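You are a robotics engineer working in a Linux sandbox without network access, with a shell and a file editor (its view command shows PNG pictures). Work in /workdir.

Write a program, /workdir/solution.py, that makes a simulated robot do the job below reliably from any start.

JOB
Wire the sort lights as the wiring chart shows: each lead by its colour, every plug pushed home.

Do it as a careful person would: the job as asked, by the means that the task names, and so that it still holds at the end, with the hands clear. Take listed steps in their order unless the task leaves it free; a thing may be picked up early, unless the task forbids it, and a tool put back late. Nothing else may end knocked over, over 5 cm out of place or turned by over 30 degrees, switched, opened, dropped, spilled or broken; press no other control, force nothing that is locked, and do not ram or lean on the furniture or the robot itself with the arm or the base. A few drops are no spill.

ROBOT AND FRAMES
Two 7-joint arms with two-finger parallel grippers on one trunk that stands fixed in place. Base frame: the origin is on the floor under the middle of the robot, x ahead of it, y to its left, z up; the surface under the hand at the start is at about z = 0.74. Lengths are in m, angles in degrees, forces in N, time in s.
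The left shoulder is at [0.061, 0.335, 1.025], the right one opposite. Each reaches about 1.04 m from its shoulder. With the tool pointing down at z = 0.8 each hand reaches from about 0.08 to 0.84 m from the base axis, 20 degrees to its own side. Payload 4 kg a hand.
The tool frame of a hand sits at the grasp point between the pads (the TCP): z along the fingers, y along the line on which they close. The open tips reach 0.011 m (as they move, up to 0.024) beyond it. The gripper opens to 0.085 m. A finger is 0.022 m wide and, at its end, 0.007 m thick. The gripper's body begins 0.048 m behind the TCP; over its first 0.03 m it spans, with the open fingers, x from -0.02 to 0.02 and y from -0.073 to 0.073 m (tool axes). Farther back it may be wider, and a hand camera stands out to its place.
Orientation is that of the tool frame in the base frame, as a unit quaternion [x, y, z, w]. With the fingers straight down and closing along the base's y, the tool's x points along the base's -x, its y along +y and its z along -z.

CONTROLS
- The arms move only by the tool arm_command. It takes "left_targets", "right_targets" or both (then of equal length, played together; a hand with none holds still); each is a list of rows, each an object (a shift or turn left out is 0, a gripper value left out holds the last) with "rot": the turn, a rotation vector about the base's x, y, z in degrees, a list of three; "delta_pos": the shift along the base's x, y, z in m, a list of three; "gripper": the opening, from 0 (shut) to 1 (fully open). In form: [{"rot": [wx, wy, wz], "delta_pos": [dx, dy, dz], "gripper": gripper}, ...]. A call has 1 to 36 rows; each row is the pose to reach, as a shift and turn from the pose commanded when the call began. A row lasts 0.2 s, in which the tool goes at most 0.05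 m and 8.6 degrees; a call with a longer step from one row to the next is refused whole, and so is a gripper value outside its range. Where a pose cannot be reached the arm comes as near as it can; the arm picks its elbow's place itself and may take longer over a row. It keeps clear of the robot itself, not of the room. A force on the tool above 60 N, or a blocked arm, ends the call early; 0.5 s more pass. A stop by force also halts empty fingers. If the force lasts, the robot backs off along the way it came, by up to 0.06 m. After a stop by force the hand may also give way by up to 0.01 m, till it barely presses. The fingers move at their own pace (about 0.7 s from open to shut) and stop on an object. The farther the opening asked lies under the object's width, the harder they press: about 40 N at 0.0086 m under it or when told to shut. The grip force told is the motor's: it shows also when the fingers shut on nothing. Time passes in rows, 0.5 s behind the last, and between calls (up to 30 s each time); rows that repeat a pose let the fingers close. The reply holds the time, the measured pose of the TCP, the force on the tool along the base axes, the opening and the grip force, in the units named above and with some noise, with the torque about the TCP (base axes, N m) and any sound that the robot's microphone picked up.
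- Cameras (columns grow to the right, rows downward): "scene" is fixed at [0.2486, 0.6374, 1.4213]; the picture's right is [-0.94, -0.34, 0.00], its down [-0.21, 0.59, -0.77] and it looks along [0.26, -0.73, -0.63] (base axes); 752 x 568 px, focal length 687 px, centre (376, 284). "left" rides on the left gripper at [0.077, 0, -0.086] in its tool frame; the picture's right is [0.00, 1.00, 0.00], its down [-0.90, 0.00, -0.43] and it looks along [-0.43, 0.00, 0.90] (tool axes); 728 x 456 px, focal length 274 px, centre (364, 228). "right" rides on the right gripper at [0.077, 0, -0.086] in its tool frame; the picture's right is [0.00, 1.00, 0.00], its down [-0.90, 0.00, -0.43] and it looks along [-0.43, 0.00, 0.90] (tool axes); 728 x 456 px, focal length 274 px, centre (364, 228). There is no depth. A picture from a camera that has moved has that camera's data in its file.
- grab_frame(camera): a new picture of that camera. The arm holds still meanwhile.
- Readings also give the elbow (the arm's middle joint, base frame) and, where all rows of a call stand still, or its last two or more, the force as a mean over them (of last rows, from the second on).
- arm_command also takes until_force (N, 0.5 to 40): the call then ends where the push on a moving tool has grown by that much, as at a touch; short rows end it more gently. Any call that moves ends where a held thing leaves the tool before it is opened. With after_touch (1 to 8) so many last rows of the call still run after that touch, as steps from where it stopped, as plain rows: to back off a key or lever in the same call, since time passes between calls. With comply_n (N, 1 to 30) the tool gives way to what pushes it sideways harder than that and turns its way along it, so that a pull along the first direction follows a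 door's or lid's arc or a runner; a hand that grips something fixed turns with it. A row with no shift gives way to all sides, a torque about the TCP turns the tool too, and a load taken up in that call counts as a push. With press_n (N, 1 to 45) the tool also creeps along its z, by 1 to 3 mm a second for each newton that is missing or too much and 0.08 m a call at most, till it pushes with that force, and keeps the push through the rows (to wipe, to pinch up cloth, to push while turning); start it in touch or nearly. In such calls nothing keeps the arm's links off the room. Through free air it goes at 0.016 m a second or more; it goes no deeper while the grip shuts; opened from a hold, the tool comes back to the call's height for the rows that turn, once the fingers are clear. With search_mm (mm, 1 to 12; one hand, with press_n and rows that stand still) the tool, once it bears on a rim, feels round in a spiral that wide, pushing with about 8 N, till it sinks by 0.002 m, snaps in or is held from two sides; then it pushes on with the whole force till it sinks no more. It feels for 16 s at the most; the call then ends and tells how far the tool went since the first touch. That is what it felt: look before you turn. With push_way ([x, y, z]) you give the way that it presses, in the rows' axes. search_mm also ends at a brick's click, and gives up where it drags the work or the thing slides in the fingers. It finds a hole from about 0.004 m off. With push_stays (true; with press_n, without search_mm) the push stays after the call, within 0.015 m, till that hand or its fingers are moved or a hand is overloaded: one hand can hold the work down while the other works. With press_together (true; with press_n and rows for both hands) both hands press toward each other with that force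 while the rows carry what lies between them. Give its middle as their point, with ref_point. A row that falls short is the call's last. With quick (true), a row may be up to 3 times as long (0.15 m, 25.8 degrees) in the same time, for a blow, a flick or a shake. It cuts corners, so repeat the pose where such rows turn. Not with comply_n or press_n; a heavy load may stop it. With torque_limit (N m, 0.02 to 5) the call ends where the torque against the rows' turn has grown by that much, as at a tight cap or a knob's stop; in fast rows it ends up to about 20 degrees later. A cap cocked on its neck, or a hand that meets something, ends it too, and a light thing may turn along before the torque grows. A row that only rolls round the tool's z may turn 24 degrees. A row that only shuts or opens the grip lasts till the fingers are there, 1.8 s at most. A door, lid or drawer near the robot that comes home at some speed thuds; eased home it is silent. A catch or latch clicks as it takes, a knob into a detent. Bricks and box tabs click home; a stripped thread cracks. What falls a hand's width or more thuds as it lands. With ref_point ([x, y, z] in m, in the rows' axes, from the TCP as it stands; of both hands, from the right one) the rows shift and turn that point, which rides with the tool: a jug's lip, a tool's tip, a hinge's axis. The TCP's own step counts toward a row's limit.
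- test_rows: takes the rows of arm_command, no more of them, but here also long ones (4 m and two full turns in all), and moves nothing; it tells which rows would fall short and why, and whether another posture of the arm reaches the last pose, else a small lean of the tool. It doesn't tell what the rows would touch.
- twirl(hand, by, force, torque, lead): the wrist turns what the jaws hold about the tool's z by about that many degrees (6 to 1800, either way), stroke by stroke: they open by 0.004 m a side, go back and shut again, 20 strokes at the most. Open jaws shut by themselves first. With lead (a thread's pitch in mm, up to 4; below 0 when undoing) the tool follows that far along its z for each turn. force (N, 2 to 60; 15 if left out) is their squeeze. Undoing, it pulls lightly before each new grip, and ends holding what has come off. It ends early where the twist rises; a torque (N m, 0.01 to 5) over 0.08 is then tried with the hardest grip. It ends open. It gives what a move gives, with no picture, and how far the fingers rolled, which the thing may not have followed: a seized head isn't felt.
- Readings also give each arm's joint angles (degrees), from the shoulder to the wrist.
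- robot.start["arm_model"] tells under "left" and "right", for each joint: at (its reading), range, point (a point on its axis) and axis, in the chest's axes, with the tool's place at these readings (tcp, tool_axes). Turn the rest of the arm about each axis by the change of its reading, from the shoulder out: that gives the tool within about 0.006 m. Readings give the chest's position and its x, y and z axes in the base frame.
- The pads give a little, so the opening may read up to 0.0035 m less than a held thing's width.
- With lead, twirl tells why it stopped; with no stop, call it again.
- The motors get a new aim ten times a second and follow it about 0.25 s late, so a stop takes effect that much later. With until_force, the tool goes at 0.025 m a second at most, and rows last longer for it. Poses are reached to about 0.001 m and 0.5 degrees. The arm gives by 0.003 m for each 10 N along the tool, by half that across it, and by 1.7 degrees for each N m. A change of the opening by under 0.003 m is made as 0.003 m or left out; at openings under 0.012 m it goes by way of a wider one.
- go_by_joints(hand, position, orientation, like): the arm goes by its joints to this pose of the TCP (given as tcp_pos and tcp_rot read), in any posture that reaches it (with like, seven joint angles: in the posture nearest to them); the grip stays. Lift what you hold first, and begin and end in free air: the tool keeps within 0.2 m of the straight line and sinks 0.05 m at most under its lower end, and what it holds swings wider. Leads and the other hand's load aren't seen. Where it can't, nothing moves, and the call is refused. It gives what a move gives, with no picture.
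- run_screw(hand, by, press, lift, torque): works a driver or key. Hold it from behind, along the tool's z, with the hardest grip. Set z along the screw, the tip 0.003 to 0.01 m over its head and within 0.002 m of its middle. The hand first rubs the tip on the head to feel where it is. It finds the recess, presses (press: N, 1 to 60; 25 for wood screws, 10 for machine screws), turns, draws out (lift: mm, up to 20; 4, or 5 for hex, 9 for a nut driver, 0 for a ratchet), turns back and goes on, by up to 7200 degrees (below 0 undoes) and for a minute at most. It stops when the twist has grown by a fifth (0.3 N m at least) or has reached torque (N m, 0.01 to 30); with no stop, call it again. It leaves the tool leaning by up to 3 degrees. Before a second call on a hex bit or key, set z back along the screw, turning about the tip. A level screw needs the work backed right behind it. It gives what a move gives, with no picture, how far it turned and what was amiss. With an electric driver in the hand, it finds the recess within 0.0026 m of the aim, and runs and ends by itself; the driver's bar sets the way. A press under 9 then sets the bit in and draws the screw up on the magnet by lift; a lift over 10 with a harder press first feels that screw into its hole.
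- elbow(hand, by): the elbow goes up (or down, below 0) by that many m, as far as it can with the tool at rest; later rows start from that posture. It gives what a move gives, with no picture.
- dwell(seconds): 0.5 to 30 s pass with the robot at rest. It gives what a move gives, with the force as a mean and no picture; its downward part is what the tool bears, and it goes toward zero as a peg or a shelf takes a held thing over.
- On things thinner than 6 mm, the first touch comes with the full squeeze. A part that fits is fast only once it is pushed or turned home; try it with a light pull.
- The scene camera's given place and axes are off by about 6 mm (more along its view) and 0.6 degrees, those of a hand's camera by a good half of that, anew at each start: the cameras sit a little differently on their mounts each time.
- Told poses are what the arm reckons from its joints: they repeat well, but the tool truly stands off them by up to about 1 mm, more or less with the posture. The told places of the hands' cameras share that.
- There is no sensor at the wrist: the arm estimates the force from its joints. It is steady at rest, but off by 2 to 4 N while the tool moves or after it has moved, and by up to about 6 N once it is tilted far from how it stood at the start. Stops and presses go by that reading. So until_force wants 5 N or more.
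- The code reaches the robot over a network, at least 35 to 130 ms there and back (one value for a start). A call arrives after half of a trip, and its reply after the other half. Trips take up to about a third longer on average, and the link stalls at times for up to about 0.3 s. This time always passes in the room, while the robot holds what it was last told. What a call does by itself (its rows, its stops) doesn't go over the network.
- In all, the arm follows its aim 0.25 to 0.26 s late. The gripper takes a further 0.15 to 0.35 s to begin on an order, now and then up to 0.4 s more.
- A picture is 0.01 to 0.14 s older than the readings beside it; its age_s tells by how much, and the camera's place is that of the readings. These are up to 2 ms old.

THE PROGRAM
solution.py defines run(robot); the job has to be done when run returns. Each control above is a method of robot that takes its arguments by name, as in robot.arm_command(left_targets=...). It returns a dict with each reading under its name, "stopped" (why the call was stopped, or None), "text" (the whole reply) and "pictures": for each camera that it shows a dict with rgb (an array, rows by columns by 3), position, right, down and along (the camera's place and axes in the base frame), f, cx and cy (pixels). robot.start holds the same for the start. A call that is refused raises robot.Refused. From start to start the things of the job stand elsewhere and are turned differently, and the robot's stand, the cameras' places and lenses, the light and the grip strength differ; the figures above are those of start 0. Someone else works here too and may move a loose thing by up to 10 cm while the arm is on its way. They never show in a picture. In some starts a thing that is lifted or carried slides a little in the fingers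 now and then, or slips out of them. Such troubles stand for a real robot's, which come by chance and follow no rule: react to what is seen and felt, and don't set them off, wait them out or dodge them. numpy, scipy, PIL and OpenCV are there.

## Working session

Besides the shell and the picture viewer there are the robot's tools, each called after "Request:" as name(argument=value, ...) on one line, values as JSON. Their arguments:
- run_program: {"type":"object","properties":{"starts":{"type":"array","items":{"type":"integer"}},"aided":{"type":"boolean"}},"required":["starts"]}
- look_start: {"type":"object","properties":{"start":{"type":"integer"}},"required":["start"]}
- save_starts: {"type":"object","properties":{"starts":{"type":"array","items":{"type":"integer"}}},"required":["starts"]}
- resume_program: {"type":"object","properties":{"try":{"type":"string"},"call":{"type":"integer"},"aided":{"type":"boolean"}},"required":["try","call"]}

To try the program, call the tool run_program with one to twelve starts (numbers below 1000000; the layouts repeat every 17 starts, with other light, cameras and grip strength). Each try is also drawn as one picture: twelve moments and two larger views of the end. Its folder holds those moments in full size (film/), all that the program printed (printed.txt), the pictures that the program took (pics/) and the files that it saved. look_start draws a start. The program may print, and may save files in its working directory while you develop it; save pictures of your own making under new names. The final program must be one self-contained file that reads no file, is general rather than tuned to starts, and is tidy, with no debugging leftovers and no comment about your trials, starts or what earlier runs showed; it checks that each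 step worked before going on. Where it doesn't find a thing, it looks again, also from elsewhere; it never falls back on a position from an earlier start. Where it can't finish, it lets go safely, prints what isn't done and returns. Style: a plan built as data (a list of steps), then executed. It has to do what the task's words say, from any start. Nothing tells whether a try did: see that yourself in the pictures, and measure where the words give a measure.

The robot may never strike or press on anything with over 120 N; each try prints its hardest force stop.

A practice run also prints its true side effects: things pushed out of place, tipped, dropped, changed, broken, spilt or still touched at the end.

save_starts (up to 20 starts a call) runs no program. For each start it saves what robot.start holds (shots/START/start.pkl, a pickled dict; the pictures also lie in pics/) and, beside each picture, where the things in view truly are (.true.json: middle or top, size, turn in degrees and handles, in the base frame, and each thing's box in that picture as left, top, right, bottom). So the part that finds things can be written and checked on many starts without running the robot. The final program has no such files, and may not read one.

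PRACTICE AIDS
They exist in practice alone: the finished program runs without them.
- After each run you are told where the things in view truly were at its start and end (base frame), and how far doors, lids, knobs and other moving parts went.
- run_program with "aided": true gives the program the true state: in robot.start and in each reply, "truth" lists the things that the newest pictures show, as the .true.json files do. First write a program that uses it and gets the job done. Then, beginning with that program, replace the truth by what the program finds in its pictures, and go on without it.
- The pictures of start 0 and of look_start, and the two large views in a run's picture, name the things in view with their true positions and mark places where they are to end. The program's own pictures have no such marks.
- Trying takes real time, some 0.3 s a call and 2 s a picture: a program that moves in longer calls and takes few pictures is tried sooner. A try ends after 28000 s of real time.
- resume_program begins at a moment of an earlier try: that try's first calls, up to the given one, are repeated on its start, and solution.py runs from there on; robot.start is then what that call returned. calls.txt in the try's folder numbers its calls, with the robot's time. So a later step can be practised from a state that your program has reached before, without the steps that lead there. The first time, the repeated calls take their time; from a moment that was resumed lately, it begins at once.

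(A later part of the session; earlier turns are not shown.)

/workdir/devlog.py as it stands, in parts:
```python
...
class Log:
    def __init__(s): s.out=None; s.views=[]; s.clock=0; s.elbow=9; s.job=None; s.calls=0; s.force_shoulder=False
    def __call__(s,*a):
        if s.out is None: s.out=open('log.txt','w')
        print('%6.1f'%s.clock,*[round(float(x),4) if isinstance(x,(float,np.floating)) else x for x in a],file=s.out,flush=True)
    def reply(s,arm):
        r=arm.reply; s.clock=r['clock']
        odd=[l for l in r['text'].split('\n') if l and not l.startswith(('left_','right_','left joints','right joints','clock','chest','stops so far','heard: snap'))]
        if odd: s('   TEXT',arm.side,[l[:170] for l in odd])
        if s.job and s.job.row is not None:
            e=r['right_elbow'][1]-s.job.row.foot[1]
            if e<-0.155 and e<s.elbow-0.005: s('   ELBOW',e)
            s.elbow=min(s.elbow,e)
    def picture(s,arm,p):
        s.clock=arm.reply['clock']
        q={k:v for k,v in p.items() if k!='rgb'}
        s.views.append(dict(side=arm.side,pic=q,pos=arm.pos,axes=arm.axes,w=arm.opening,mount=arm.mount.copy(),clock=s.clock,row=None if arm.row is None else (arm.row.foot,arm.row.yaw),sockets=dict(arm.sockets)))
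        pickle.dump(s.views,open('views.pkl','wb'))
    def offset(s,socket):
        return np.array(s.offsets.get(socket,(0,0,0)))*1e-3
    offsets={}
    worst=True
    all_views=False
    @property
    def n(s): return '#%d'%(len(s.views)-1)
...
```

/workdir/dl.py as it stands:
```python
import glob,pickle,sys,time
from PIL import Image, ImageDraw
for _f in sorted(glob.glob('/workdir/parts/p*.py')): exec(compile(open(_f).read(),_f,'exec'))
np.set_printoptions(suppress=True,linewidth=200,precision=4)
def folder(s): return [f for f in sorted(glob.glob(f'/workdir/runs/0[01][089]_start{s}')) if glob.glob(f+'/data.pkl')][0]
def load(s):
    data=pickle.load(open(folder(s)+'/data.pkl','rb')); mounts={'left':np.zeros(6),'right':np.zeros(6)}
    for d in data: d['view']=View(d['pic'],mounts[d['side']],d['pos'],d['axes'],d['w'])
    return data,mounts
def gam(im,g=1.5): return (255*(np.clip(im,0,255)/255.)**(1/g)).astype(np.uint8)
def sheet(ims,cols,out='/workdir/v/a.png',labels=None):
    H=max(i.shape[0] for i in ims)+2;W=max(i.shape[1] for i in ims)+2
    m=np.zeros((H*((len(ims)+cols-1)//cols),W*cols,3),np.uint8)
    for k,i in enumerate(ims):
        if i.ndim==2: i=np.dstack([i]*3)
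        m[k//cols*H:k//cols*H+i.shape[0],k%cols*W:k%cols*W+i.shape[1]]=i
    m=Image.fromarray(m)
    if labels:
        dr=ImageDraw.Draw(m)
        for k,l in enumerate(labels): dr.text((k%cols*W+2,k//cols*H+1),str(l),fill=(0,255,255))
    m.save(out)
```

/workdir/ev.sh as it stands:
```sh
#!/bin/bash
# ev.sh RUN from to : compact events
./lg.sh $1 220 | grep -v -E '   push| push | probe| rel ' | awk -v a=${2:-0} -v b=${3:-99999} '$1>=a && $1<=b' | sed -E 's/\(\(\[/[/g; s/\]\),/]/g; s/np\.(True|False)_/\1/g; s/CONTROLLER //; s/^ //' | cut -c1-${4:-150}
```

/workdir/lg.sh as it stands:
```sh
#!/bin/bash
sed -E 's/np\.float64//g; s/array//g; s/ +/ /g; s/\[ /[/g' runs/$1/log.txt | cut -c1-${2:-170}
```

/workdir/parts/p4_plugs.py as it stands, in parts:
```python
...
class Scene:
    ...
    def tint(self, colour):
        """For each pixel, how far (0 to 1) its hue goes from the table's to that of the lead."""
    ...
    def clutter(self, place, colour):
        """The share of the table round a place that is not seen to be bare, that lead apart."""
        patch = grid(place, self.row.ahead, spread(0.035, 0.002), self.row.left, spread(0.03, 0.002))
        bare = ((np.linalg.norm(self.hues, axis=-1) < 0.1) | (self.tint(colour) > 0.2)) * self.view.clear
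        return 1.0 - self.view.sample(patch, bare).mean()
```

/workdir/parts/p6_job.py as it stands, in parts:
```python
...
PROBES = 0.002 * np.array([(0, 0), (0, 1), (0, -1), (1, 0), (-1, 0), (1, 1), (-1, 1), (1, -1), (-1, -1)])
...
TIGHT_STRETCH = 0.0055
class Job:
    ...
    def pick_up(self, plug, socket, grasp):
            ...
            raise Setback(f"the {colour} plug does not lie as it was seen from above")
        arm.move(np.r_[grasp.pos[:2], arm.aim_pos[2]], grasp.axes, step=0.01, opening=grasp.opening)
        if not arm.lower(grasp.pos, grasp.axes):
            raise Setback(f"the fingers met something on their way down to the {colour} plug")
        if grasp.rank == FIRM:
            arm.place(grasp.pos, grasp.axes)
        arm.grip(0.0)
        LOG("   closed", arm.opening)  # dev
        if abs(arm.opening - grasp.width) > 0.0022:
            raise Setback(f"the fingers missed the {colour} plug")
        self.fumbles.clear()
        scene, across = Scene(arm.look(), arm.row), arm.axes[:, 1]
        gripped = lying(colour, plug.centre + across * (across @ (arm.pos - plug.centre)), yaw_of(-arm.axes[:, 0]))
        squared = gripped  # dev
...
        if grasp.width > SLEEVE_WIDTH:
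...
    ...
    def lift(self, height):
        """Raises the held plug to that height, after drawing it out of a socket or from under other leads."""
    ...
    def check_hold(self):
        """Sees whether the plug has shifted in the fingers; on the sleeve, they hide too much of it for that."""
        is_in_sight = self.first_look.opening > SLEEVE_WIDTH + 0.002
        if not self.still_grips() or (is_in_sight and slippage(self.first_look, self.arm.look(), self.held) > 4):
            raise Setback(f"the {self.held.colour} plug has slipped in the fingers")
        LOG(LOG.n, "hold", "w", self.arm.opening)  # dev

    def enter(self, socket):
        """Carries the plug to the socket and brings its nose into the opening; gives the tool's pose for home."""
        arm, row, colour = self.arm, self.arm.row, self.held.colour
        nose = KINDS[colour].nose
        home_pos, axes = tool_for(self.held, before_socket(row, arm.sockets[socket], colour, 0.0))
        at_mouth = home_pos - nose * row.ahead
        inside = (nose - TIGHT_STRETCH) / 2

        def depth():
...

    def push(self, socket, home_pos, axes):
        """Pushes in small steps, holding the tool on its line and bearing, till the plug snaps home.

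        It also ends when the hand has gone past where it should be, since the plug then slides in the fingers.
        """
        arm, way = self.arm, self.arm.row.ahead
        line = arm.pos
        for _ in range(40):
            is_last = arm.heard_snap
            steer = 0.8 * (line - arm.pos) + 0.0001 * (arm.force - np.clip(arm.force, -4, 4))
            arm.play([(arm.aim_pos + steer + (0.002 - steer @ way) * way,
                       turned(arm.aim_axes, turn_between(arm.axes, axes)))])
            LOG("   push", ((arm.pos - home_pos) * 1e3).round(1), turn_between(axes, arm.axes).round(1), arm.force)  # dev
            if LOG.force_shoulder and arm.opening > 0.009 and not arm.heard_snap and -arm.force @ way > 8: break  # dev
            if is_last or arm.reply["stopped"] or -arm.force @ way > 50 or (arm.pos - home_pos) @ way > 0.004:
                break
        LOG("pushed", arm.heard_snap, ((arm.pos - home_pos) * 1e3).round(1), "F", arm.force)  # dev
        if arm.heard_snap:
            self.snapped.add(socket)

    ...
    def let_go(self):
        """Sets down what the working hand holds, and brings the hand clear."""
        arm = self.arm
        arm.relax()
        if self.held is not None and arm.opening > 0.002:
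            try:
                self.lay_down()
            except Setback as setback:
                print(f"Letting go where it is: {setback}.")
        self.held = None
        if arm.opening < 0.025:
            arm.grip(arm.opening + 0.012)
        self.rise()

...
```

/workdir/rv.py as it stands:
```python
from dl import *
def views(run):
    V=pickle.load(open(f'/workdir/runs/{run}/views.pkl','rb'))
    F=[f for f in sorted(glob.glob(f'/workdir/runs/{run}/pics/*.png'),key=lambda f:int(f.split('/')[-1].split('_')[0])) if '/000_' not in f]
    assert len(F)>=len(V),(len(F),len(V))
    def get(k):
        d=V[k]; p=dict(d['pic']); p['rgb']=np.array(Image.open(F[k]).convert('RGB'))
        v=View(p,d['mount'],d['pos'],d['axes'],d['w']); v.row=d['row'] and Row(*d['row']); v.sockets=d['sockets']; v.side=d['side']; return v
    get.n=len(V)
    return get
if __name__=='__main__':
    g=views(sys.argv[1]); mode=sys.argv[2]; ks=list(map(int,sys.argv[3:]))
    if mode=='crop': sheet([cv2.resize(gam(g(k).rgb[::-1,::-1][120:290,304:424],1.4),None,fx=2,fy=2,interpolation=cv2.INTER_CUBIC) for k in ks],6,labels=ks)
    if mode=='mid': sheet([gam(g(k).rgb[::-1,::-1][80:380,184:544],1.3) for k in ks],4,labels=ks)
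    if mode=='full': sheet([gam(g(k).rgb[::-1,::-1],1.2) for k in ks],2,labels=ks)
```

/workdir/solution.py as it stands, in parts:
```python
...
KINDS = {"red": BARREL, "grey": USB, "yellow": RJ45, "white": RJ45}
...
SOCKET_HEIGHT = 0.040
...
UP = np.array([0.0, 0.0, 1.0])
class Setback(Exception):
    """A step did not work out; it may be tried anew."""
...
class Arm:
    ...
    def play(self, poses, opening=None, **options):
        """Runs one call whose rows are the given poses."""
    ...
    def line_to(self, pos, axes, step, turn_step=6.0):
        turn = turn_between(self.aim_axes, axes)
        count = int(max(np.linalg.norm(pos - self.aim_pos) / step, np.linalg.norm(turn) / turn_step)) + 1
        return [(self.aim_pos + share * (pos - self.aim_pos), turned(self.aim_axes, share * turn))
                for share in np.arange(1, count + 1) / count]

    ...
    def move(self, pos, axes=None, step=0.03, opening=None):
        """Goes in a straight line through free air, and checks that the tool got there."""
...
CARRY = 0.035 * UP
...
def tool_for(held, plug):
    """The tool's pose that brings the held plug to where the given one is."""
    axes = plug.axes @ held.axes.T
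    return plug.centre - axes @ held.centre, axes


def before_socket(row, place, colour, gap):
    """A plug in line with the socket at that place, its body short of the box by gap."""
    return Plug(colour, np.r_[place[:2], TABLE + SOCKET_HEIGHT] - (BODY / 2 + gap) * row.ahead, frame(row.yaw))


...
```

```bash
cd /workdir && sed -i 's/worst=True/worst=False/' devlog.py; cp -r parts v/parts_022; ./lg.sh 022_start111 150 | grep -B16 'did not snap' | cut -c1-120; ./ev.sh 022_start111 0 9999 150 | grep -A14 -B3 'met something' | grep -v -E 'STEP|hold|slip'; echo; ./ev.sh 022_start115 0 9999 150 | awk '/STEP plug_in POWER/{f=1} /STEP plug_in SCAN/{f=0} f' | grep -E 'hover|lay|gripped|SHORT|look' | cut -c1-140 | head -22
```

```text
 178.4 entered 0.0 0.0 [2.2 -1.5 -0.8] F [-13.5 6.6 1.6]
 179.2 push [-7. -1.2 -1.2] [-0.3 0.2 -0.4] [-18.3 6.1 3.5]
 180.0 push [-7. -1.7 -1.3] [0.5 0.1 -0.2] [-22.6 6. 5.3]
 180.8 push [-7. -1.6 -1.3] [-0.3 0.4 0.1] [-25.6 5.6 5.1]
 181.5 push [-7. -1.7 -1.4] [0. 0.4 0.1] [-30. 4.9 7.5]
 182.3 push [-6.9 -1.6 -1.3] [0. 0.5 0. ] [-32.1 4.7 7.8]
 183.1 push [-6.6 -1.4 -2. ] [0.2 0.1 -0.2] [-35. 4.1 6.3]
 183.8 push [-6.4 -1.5 -1.8] [0.3 0.5 -0.2] [-37.2 4.4 5.4]
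 184.6 push [-6.3 -1.5 -2.2] [0. 0.1 0.1] [-37.7 4.2 3. ]
 185.3 push [-4.4 -1.4 -2.3] [-0.1 0.1 -0. ] [-38.8 4.4 0.8]
 186.1 push [-2.9 -1.6 -2.2] [-0.1 0.2 -0. ] [-38.5 3.7 -0.9]
 186.9 push [1.2 -1.5 -1.5] [-0.1 0.1 -0. ] [-35. 3.3 -0.9]
 187.7 push [1.1 -1.6 -1.5] [0.3 -0.1 -0.3] [-37.9 3.4 -0.3]
 188.4 push [3. -1.4 -0.7] [0.1 0. -0.1] [-39.2 3.7 1.4]
 189.2 push [8.8 -2.1 0.7] [-0. -0.6 0.2] [-33. 1.8 1. ]
 189.2 pushed False [8.8 -2.1 0.7] F [-33. 1.8 1. ]
 189.2 SETBACK the grey plug did not snap into READER DATA
482.2 #45 look for red [[0.499, 0.184] 11, 0.87, 0.001)]
488.7 #46 hover [0.4994 0.1838 0.7465] 10.8 match 0.9646 room 0.0005 21 (0.004, 0.018, 1, 0, -7) [-8. 45. -42. 101. 38. 50. 134.]
494.7 TEXT left ["stopped in row 11 (left hand): the force on the tool changed by as much as was asked; the commanded pose now lies on the row's line,
494.7 SETBACK the fingers met something on their way down to the red plug
506.2 #47 look for red [[0.499, 0.171] -21, 0.76, -0.006)]
513.1 #48 hover [0.4999 0.1709 0.7465] -21.0 match 0.8036 room -0.0065 16 (0.013, (0.019), 2, 5, -21) [-15. 50. -58. 105. 56. 52. 133.]
518.7 closed 0.0
518.7 SETBACK the fingers missed the red plug
530.9 #49 look for red [[0.517, 0.155] -23, 0.9, 0.015)]
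537.9 #50 hover [0.5172 0.155 0.7465] -23.4 match 0.9775 room 0.0135 10 (0.013, (0.019), 0, 15, -23) [-15. 46. -54. 112. 67. 40. 123.]
544.6 closed 0.0128
545.6 #51 gripped red w 0.0128 37.4 F [0.5 0.7 2. ] dz 0.0001 fit-plug [-0.2 -1.3 0. ] in hand [-3. -1.3 22.3] 0.9766
562.2 entered 0.0 0.0 [4.7 -0.2 0.5] F [-2.2 0.9 0.4]
566.1 pushed True [1.2 -0.5 0.2] F [-8.3 2.8 0.9]

553.8 #49 look for red [[0.659, 0.264] -8, 0.81, 0.03)]
557.5 #50 look for red [[0.659, 0.264] -8, 0.82, 0.03), [0.637, 0.115] -10, 0.74, 0.003)]
565.2 #51 hover [0.6365 0.1154 0.7465] -7.8 match 0.655 room -0.0025 6 (0.013, (0.019), 2, 5, -8) [2. 57. -41. 72. 41. 60. 143.]
572.0 #52 gripped red w 0.0128 45.0 F [0.1 -1.7 0.2] dz -0.0004 fit-plug [-0.4 0.7 0. ] in hand [-2.3 0.7 23.2] 0.7781
573.0 lay down [0.5691 0.1759 0.7401] 0.0
591.0 #53 look for red [[0.572, 0.175] -6, 0.86, 0.007), [0.657, 0.264] -16, 0.82, 0.03)]
598.2 #54 hover [0.5715 0.175 0.7465] -6.6 match 0.9721 room 0.0085 9 (0.004, 0.018, 1, 0, -36) [-6. 48. -41. 92. 41. 50. 136.]
607.9 #55 gripped red w 0.002 44.6 F [-0.6 0.5 1.2] dz -0.0002 fit-plug [0. 0. 0.] in hand [-95. 41.2 17.6] 0.0283
619.9 #56 look for red [[0.571, 0.173] -8, 0.88, 0.007), [0.639, 0.264] -20, 0.81, 0.03)]
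626.4 #57 hover [0.5709 0.1737 0.7465] -6.9 match 0.9683 room 0.0075 10 (0.004, 0.018, 1, 0, -33) [-13. 60. -61. 85. 55. 68. 156.]
636.3 #58 gripped red w 0.0024 44.7 F [0.6 0.3 -0.4] dz -0.0002 fit-plug [0. 0. 0.] in hand [-97.8 35.9 17.6] 0.0195
637.3 lay down [0.569 0.2187 0.7401] 0.0
655.1 #59 look for red [[0.557, 0.178] -32, 0.87, 0.008), [0.596, 0.269] -43, 0.82, 0.03)]
661.7 #60 hover [0.5567 0.1775 0.7465] -32.1 match 0.9701 room 0.0085 11 (0.004, 0.018, 1, 0, -24) [-14. 58. -60. 88. 54. 66. 146.]
671.2 #61 gripped red w 0.0027 45.0 F [-0.5 0.5 0.5] dz -0.0002 fit-plug [0. 0. 0.] in hand [-84.5 -7. 17.4] 0.3488
672.2 lay down [0.569 0.2225 0.7401] 0.0018
690.6 #62 look for red [[0.595, 0.268] -35, 0.84, 0.03), [0.57 , 0.223] 5, 0.84, 0.03)]
697.4 #63 hover [0.569 0.2236 0.7465] 5.1 match 0.9719 room 0.03 9 (0.013, (0.027), 0, 15, 5) [-19. 50. -55. 106. 70. 48. 103.]
705.4 #64 gripped red w 0.0128 44.8 F [-0.4 0.4 0. ] dz -0.0005 fit-plug [-0.7 0.3 0. ] in hand [-2.5 0.3 21.6] 0.9562
746.1 #67 look for white [[0.576, -0.435] -50, 0.84, 0.03)]
754.8 #68 hover [0.5759 -0.4351 0.747 ] -48.9 match 0.9524 room 0.03 15 (0.017, (0.031), 0, 15, -49) [-29. 45. -39. 101. 57. 46. 90.]
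774.7 #69 gripped white w 0.0168 44.7 F [-1.3 0.3 -0.7] dz 0.0002 fit-plug [0.7 2. 0. ] in hand [-4. 2. 22.1] 0.7568
```

```bash
cd /workdir && ./lg.sh 022_start111 170 | awk '$1>140 && $1<179 || $1>189.2 && $1<275' | grep -v -E ' push |STEP|rel' | cut -c1-150 | head -32; python rv.py 022_start111 crop 23 24 25
```

```text
 152.4 #18 hover [0.5547 0.1481 0.7455] -1.5 match 0.8523 room 0.03 14 (0.017, (0.031), 0, 15, -2) [-2. 44. -40. 104. 57. 39. 109.]
 160.4 closed 0.0168
 161.5 #19 gripped grey w 0.0168 37.5 F [0.2 1.1 0.3] dz 0.0005 fit-plug [1.1 -0.7 0. ] in hand [-3.8 -0.7 23.9] 0.7589
 171.0 slip 0 0.5798 0.5798
 171.0 #20 hold w 0.0168
 176.5 probe 0.0 0.0 [2.1 -1.5 -1. ] [-10. 5.9 0.5]
 177.5 probe 0.0 0.0 [2.1 -1.5 -0.9] [-11.3 5.9 0.6]
 178.4 probe 0.0 0.0 [2.2 -1.5 -0.8] [-13.5 6.6 1.6]
 178.4 entered 0.0 0.0 [2.2 -1.5 -0.8] F [-13.5 6.6 1.6]
 190.8 lay down [0.519 0.102 0.7404] 0.0
 211.6 #21 seat READER DATA [-6. 1.3 0. ] 0.0394
 213.8 #22 seat READER DATA [-7.8 5.2 0. ] 0.0388
 216.2 #23 seat READER DATA [0.5 2.3 0. ] 0.0267
 223.9 #24 look for grey [(([0.55 , 0.039]), 9, 0.82, 0.03), (([0.503, 0.102]), -2, 0.82, 0.03)]
 243.3 #25 hover [0.5026 0.1023 0.7455] -1.8 match 0.8415 room 0.03 16 (0.007, 0.018, 0, 0, -2) [13. 43. -23. 93. 21. 48. 137.]
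 250.5 closed 0.0072
 251.6 #26 gripped grey w 0.0072 37.4 F [1.2 1.6 -0.9] dz 0.0001 fit-plug [0. 0. 0.] in hand [-27.7 0. 19.6] 0.1302
 262.7 #26 hold w 0.0072
 268.0 probe 0.0 0.0 [2.3 -0.4 -0.8] [-6.9 -1.2 0.8]
 269.0 probe 0.0 0.0 [2.8 -0.2 -1.7] [-8.5 -1.1 1.2]
 269.9 probe 0.0 0.0 [3.2 -0.2 -3.2] [-10.4 -0.1 -0.1]
 269.9 entered 0.0 0.0 [3.2 -0.2 -3.2] F [-10.4 -0.1 -0.1]
```

```bash
cd /workdir && cat > t20.py <<'EOF'
import glob,re,numpy as np,collections
out=collections.defaultdict(list)
for d in sorted(glob.glob('runs/01[4-9]*')+glob.glob('runs/02*')):
    ent=None
    for l in open(d+'/log.txt'):
        m=re.search(r'gripped (\w+) w (\S+)',l)
        if m: col=m.group(1); w=float(m.group(2))
        m=re.search(r'entered (\S+) (\S+) \[(.*?)\] F \[(.*?)\]',l)
        if m:
            if ent: out[key,'retried'].append(ent)
            key=(col if col in('red','grey') else 'rj45')+('' if w>0.011 else '-sleeve'); ent=(float(m.group(3).split()[0]),float(m.group(4).split()[0]),d[5:8]+d[14:])
        m=re.search(r'pushed (\w+)',l)
        if m and ent: out[key,m.group(1)].append(ent); ent=None
for k,a in sorted(out.items()):
    a.sort(); print(k,len(a),[(x[0],round(x[1])) for x in a[:9]],'median',a[len(a)//2][:2], [x[2] for x in a][:4] if k[1]!='True' else '')
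EOF
python t20.py; python rv.py 022_start111 crop 18 19 20 25 26 27
```

```text
('grey', 'False') 4 [(0.1, -4), (2.2, -14), (3.4, -7), (3.5, -8)] median (3.4, -7.3) ['01422', '022111', '01536', '01536']
('grey', 'True') 77 [(-0.7, -12), (-0.3, -10), (-0.2, -9), (0.1, -10), (0.1, -8), (0.2, -8), (0.3, -9), (0.5, -10), (2.3, -14)] median (3.6, -7.5) 
('grey-sleeve', 'False') 1 [(2.2, -12)] median (2.2, -12.4) ['01752']
('grey-sleeve', 'True') 5 [(3.2, -10), (3.3, -12), (3.3, -11), (3.3, -8), (3.6, -8)] median (3.3, -10.9) 
('red', 'False') 2 [(3.4, -4), (4.8, -5)] median (4.8, -5.1) ['01536', '01536']
('red', 'True') 82 [(-0.8, -7), (-0.3, -4), (-0.2, -8), (-0.2, -7), (0.0, -10), (0.1, -6), (0.3, -10), (0.3, -6), (3.1, -14)] median (3.9, -7.6) 
('red-sleeve', 'True') 2 [(3.8, -7), (5.2, -5)] median (5.2, -5.0) 
('rj45', 'False') 4 [(4.1, -4), (4.5, -6), (4.9, -5), (5.0, -5)] median (4.9, -5.3) ['01536', '01536', '01536', '01536']
('rj45', 'True') 159 [(-0.4, -4), (-0.3, -5), (-0.2, -6), (-0.1, -8), (-0.1, -8), (-0.1, -6), (-0.1, -6), (-0.1, -4), (-0.1, -4)] median (5.4, -8.2) 
('rj45', 'retried') 5 [(-0.6, -16), (1.3, -14), (1.3, -13), (1.5, -15), (1.5, -12)] median (1.3, -13.3) ['022111', '021103', '021103', '021103']
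('rj45-sleeve', 'False') 1 [(2.2, -14)] median (2.2, -13.6) ['01752']
('rj45-sleeve', 'True') 7 [(3.6, -7), (3.7, -6), (3.8, -6), (4.2, -8), (4.2, -7), (4.5, -6), (4.7, -4)] median (4.2, -7.8) 
('rj45-sleeve', 'retried') 6 [(-1.1, -16), (-1.1, -15), (-0.6, -15), (-0.5, -15), (0.0, -13), (1.3, -13)] median (-0.5, -14.8) ['01752', '01752', '01752', '01752']
```

View /workdir/v/a.png

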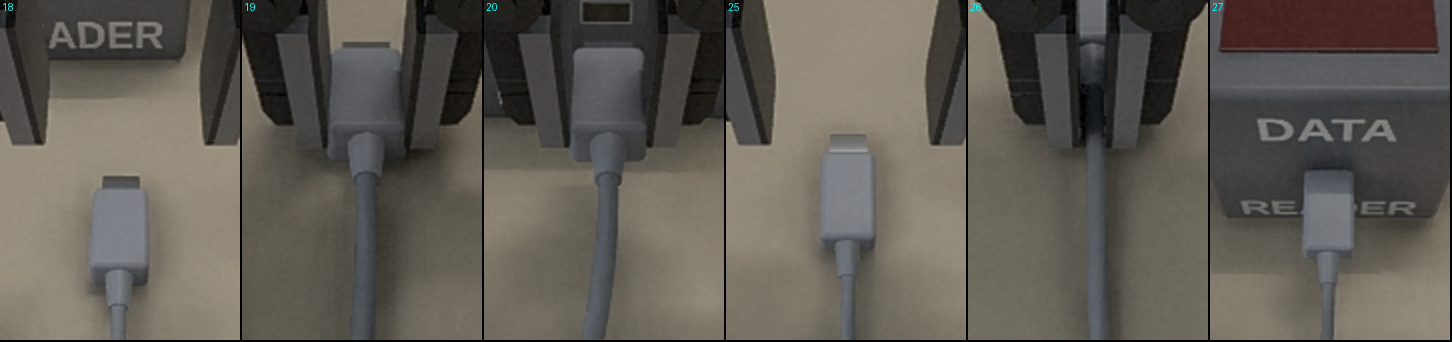

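```bash
cd /workdir && python - <<'EOF'
def sub(f,a,b,n=1):
    s=open('parts/'+f).read(); assert s.count(a)==1,(f,a,s.count(a)); open('parts/'+f,'w').write(s.replace(a,b))
def between(f,a,b,new):
    s=open('parts/'+f).read(); i=s.index(a); j=s.index(b,i); open('parts/'+f,'w').write(s[:i]+new+s[j:])
between('p6_job.py','    def enter(self','    def push(self','''    def offer(self, at_mouth, axes, wanted):
        """Presses the plug's nose lightly on, and tells how far the tool has got beyond the given place."""
        arm, way = self.arm, self.arm.row.ahead
        arm.place(at_mouth - 0.003 * way, axes)
        arm.heard_snap = False
        arm.play(arm.line_to(arm.aim_pos + 0.010 * way, arm.aim_axes, 0.0015))
        for _ in range(4):
            if (arm.pos - at_mouth) @ way > wanted or -arm.force @ way > 12:
                break
            arm.play([(arm.aim_pos + 0.0015 * way, arm.aim_axes)] * 2)
        LOG("entered", 0, 0, ((arm.pos - at_mouth) * 1e3).round(1), "F", arm.force)  # dev
        return (arm.pos - at_mouth) @ way

    def enter(self, socket):
        """Carries the plug to the socket and brings its nose into the opening; gives the tool's pose for home."""
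        arm, row, colour = self.arm, self.arm.row, self.held.colour
        home_pos, axes = tool_for(self.held, before_socket(row, arm.sockets[socket], colour, 0.0))
        at_mouth = home_pos - KINDS[colour].nose * row.ahead
        standoff = at_mouth - 0.015 * row.ahead
        self.lift(SOCKET_HEIGHT + CARRY[2])
        arm.move(standoff + CARRY, axes, step=0.015)
        arm.move(standoff, step=0.012)
        self.check_hold()
        likely_in = (KINDS[colour].nose - TIGHT_STRETCH) / 2
        surely_in = max(likely_in, 0.003)
        places, depths = [at_mouth + left * row.left + up * UP for left, up in PROBES], []
        places = [place + LOG.offset(socket) for place in places]  # dev
        for place in places:
            depths.append(self.offer(place, axes, surely_in))
            if depths[-1] > surely_in:
                break
            LOG("   TEXT unsure", socket, depths[-1])  # dev
            arm.move(place - 0.003 * row.ahead, axes, step=0.003)
        else:
            if max(depths) < likely_in or self.offer(places[np.argmax(depths)], axes, surely_in) < likely_in:
                raise Setback(f"the {colour} plug did not find its way into {socket}")
        self.tried.add(socket)
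        self.entered.add(socket)
        return home_pos, axes

''')
sub('p6_job.py','if abs(arm.opening - grasp.width) > 0.0022:','if not -0.003 < arm.opening - grasp.width < 0.002:')
sub('p6_job.py','if self.held is not None and arm.opening > 0.002:','if self.held is not None and arm.opening > 0.001:')
sub('p4_plugs.py','''        """The share of the table round a place that is not seen to be bare, that lead apart."""''','''        """The share of the table round a place that is not seen to be bare; that colour's lead counts less."""''')
sub('p4_plugs.py','''        bare = ((np.linalg.norm(self.hues, axis=-1) < 0.1) | (self.tint(colour) > 0.2)) * self.view.clear
''','''        bare = np.maximum(np.linalg.norm(self.hues, axis=-1) < 0.1, 0.7 * (self.tint(colour) > 0.2)) * self.view.clear
''')
EOF
./build.sh final; awk 'length>120{print FILENAME": "FNR": "length}' solution.py; grep -c -E 'LOG|dev' solution.py; sed -n '/^# The work/,$p' solution.py | sed -n '1,60p;130,235p'
```

```text
1308 solution.py
0
# The work
# ---------------------------------------------------------------------------------------------------

# Poses from which a hand sees the sockets: (ahead, left, up, yaw, tilt) in the row's frame.
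SOCKET_VIEWS = {
    "right": [(-0.07, 0.30, 0.09, 0, 42), (-0.09, 0.25, 0.10, 20, 35), (-0.035, 0.28, 0.11, 0, 8),
              (-0.035, 0.125, 0.11, 0, 8), (-0.09, 0.14, 0.10, -30, 35), (-0.07, 0.07, 0.09, 0, 42)],
    "left": [(-0.07, 0.33, 0.09, 0, 42), (-0.09, 0.38, 0.10, -20, 35), (-0.035, 0.34, 0.11, 0, 8),
             (-0.035, 0.51, 0.11, 0, 8), (-0.09, 0.50, 0.10, 30, 35), (-0.07, 0.57, 0.09, 0, 42)],
}
ROW_MIDDLE = 0.31
LOOKOUT_BACK, LOOKOUT_HEIGHT = 0.17, 0.24

# Where a plug's nose is offered to its socket, one after the other: (left, up) from the place that was seen.
PROBES = 0.002 * np.array([(0, 0), (0, 1), (0, -1), (1, 0), (-1, 0), (1, 1), (-1, 1), (1, -1), (-1, -1)])
# A nose goes in freely but for this last stretch.
TIGHT_STRETCH = 0.0055


class Job:
    """What is known of the table, and the actions that the plan is made of."""

    def __init__(self, robot):
        self.arms = {side: Arm(robot, side) for side in ("left", "right")}
        self.arm = self.arms["right"]
        self.row = None
        self.scene, self.scenes = None, {}
        self.loose = {colour: [] for colour in CHART}
        self.stiff, self.fumbles = set(), Counter()
        self.tried, self.entered, self.snapped, self.home = set(), set(), set(), set()
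        self.held = self.first_look = None

    # Getting about

    def nearest_arms(self, left):
        return [self.arms[side] for side in (("left", "right") if left > ROW_MIDDLE else ("right", "left"))]

    def lookout(self, left):
        return self.row.point(-LOOKOUT_BACK, np.clip(left, -0.02, 0.70), LOOKOUT_HEIGHT)

    def rise(self):
        """Brings the working hand up and back into free air."""
        arm = self.arm
        if arm.pos[2] < TABLE + 0.11:
            arm.move(np.r_[arm.aim_pos[:2], TABLE + 0.12], step=0.015)
        if arm.pos[2] < TABLE + LOOKOUT_HEIGHT - 0.02:
            arm.move(self.lookout(self.row.local(arm.pos)[1]))

    def park(self, arm):
        pos = np.array([0.38, self.row.foot[1] + (0.68 if arm.side == "left" else 0.0), 1.10])
        outward = yaw_of(pos - arm.chain.points[1])
        for turn in (40, 60, 25, -40):
            if np.linalg.norm(arm.pos - pos) < 0.01:
                return
            axes = tool_axes(outward + (turn if arm.side == "left" else -turn), 0)
            joints = arm.posture_for([(pos, axes)])
            if joints is not None:
                with suppress(Setback):
                    return arm.take_posture(pos, axes, joints)
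        raise Setback(f"the {arm.side} arm cannot get out of the way")
        """Finds the loose plugs of a lead, left to right, looking first where they were last seen."""
        empty = [SOCKETS[socket] for socket in CHART[colour] if socket not in self.entered]
        first = np.mean([self.row.local(plug.centre)[1] for plug in self.loose[colour]] or empty)
        found = []
        for left in (first, first + 0.12, first - 0.12, 0.6, 0.3, 0.0):
            self.look_over(left)
            for plug in self.scene.loose_plugs(colour):
                is_new = all(np.linalg.norm(plug.centre - other.centre) > 0.015 for other in found)
                if is_new and self.scene.colour_of(plug) == colour:
                    found.append(plug)
            if len(found) >= len(empty):
                break
        self.loose[colour] = sorted(found[:len(empty)], key=lambda plug: -self.row.local(plug.centre)[1])
        self.scenes[colour] = self.scene
        if not found:
            raise Setback(f"no loose {colour} plug is to be seen")

    def plug_for(self, socket):
        """The loose plug for a socket; of two, the left one goes left, so that the lead gets no twist."""
        colour = LEAD_OF[socket]
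        return self.loose[colour][-1 if CHART[colour].index(socket) else 0]

    # Plugging in

    def ways_to_take(self, plug, socket, scene):
        """The grasps to choose from, the best first; a part that the fingers have failed on comes later."""
        return sorted(grasps(plug, scene, self.entered, socket in self.stiff),
                      key=lambda grasp: (self.fumbles[socket, grasp.width], grasp.rank))

    def approach(self, plug, socket):
        """Brings a hand over the plug; gives the grasp in mind, and whether the posture reaches on to the socket."""
        ways = self.ways_to_take(plug, socket, self.scene)
        for reaches_socket, grasp, arm in product((True, False), ways, self.nearest_arms(SOCKETS[socket])):
            poses = [(self.lookout(self.row.local(plug.centre)[1]), grasp.axes), (grasp.pos, grasp.axes)]
            if reaches_socket:
                gripped = plug._replace(axes=frame(yaw_of(-grasp.axes[:, 0])))
                seat = before_socket(arm.row, arm.sockets[socket], plug.colour, 0.0 if grasp.rank == FIRM else 0.05)
                poses.append(tool_for(in_hand(gripped, grasp.pos, grasp.axes), seat))
            if self.set_out(arm, poses):
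                pos = hover_over(plug, arm.row, self.entered, grasp.axes)
                arm.move(np.r_[pos[:2], TABLE + 0.16], opening=HOVER_OPENING)
                arm.move(pos)
                return grasp, reaches_socket
        raise Setback(f"no hand can get at the {plug.colour} plug")

    def pick_up(self, plug, socket, grasp):
        """Takes a close look at the plug, grips it, and notes how it sits; tells whether the grasp is firm.

        Only a grasp on the lead can do without what the close look shows.
        """
        arm, colour = self.arm, plug.colour
        scene = Scene(arm.look(), arm.row)
        seen = scene.find_again(plug)
        ways = [] if seen is None else self.ways_to_take(seen, socket, scene)
        if ways:
            plug, grasp = seen, ways[0]
        self.fumbles[socket, grasp.width] += 1
        if not ways and grasp.width != LEAD_WIDTH:
            raise Setback(f"the {colour} plug does not lie as it was seen from above")
        arm.move(np.r_[grasp.pos[:2], arm.aim_pos[2]], grasp.axes, step=0.01, opening=grasp.opening)
        if not arm.lower(grasp.pos, grasp.axes):
            raise Setback(f"the fingers met something on their way down to the {colour} plug")
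        if grasp.rank == FIRM:
            arm.place(grasp.pos, grasp.axes)
        arm.grip(0.0)
        if not -0.003 < arm.opening - grasp.width < 0.002:
            raise Setback(f"the fingers missed the {colour} plug")
        self.fumbles.clear()
        scene, across = Scene(arm.look(), arm.row), arm.axes[:, 1]
        gripped = lying(colour, plug.centre + across * (across @ (arm.pos - plug.centre)), yaw_of(-arm.axes[:, 0]))
        is_firm = grasp.rank == FIRM and abs(arm.opening - grasp.width) < 0.0012
        if grasp.width > SLEEVE_WIDTH:
            gripped = scene.fit(gripped, WITHOUT_TURNING, (2, 0.6), rear_only=True)
            is_firm = is_firm and scene.match(gripped, rear_only=True) > 0.45
        self.held = in_hand(plug if grasp.width == LEAD_WIDTH else gripped, arm.pos, arm.axes)
        self.first_look = scene.view
        return is_firm

    def lift(self, height):
        """Raises the held plug to that height, after drawing it out of a socket or from under other leads."""
        arm, row = self.arm, self.arm.row
        ahead, _, up = row.local(in_room(self.held, arm.pos, arm.axes).centre)
        if up < 0.02:
            arm.move(arm.aim_pos + 0.006 * (UP - row.ahead), step=0.008)
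            arm.move(arm.aim_pos + 0.005 * UP - max(0.03, 0.07 + ahead) * row.ahead, step=0.008)
        elif ahead > -0.04:
            arm.move(arm.pos - (0.045 + ahead) * row.ahead, arm.axes, step=0.005)
        arm.move(np.r_[arm.aim_pos[:2], TABLE + height - (arm.aim_axes @ self.held.centre)[2]], step=0.012)

    def still_grips(self):
        return abs(self.arm.opening - self.first_look.opening) < 0.002

    def check_hold(self):
        """Sees whether the plug has shifted in the fingers; on the sleeve, they hide too much of it for that."""
        is_in_sight = self.first_look.opening > SLEEVE_WIDTH + 0.002
        if not self.still_grips() or (is_in_sight and slippage(self.first_look, self.arm.look(), self.held) > 4):
            raise Setback(f"the {self.held.colour} plug has slipped in the fingers")

    def offer(self, at_mouth, axes, wanted):
        """Presses the plug's nose lightly on, and tells how far the tool has got beyond the given place."""
        arm, way = self.arm, self.arm.row.ahead
        arm.place(at_mouth - 0.003 * way, axes)
        arm.heard_snap = False
        arm.play(arm.line_to(arm.aim_pos + 0.010 * way, arm.aim_axes, 0.0015))
        for _ in range(4):
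            if (arm.pos - at_mouth) @ way > wanted or -arm.force @ way > 12:
```

```bash
cd /workdir && ls && cat build.sh && wc -l solution.py parts/*
```

```text
__pycache__
build.sh
collect.py
dev.py
devlog.py
dl.py
ev.sh
ex.py
kin.py
lg.sh
mont.py
parts
pics
runs
rv.py
rv2.py
shots
sm.sh
solution.py
st.py
start0
t1.py
t10.py
t11.py
t12.py
t13.py
t14.py
t15.py
t16.py
t17.py
t18.py
t19.py
t2.py
t20.py
t3.py
t4.py
t5.py
t6.py
t7.py
t8.py
t9.py
v
#!/bin/bash
# ./build.sh [final]
cd /workdir
if [ "$1" = final ]; then cat parts/p*.py | grep -v '# dev$' > solution.py; else cat parts/p*.py > solution.py; fi
python -c "import ast;ast.parse(open('/workdir/solution.py').read())" && wc -l solution.py
  1308 solution.py
    97 parts/p0_head.py
   217 parts/p1_robot.py
    93 parts/p2_view.py
    95 parts/p3_sockets.py
   222 parts/p4_plugs.py
    97 parts/p5_grasp.py
   432 parts/p6_job.py
    89 parts/p7_plan.py
  2650 total
```

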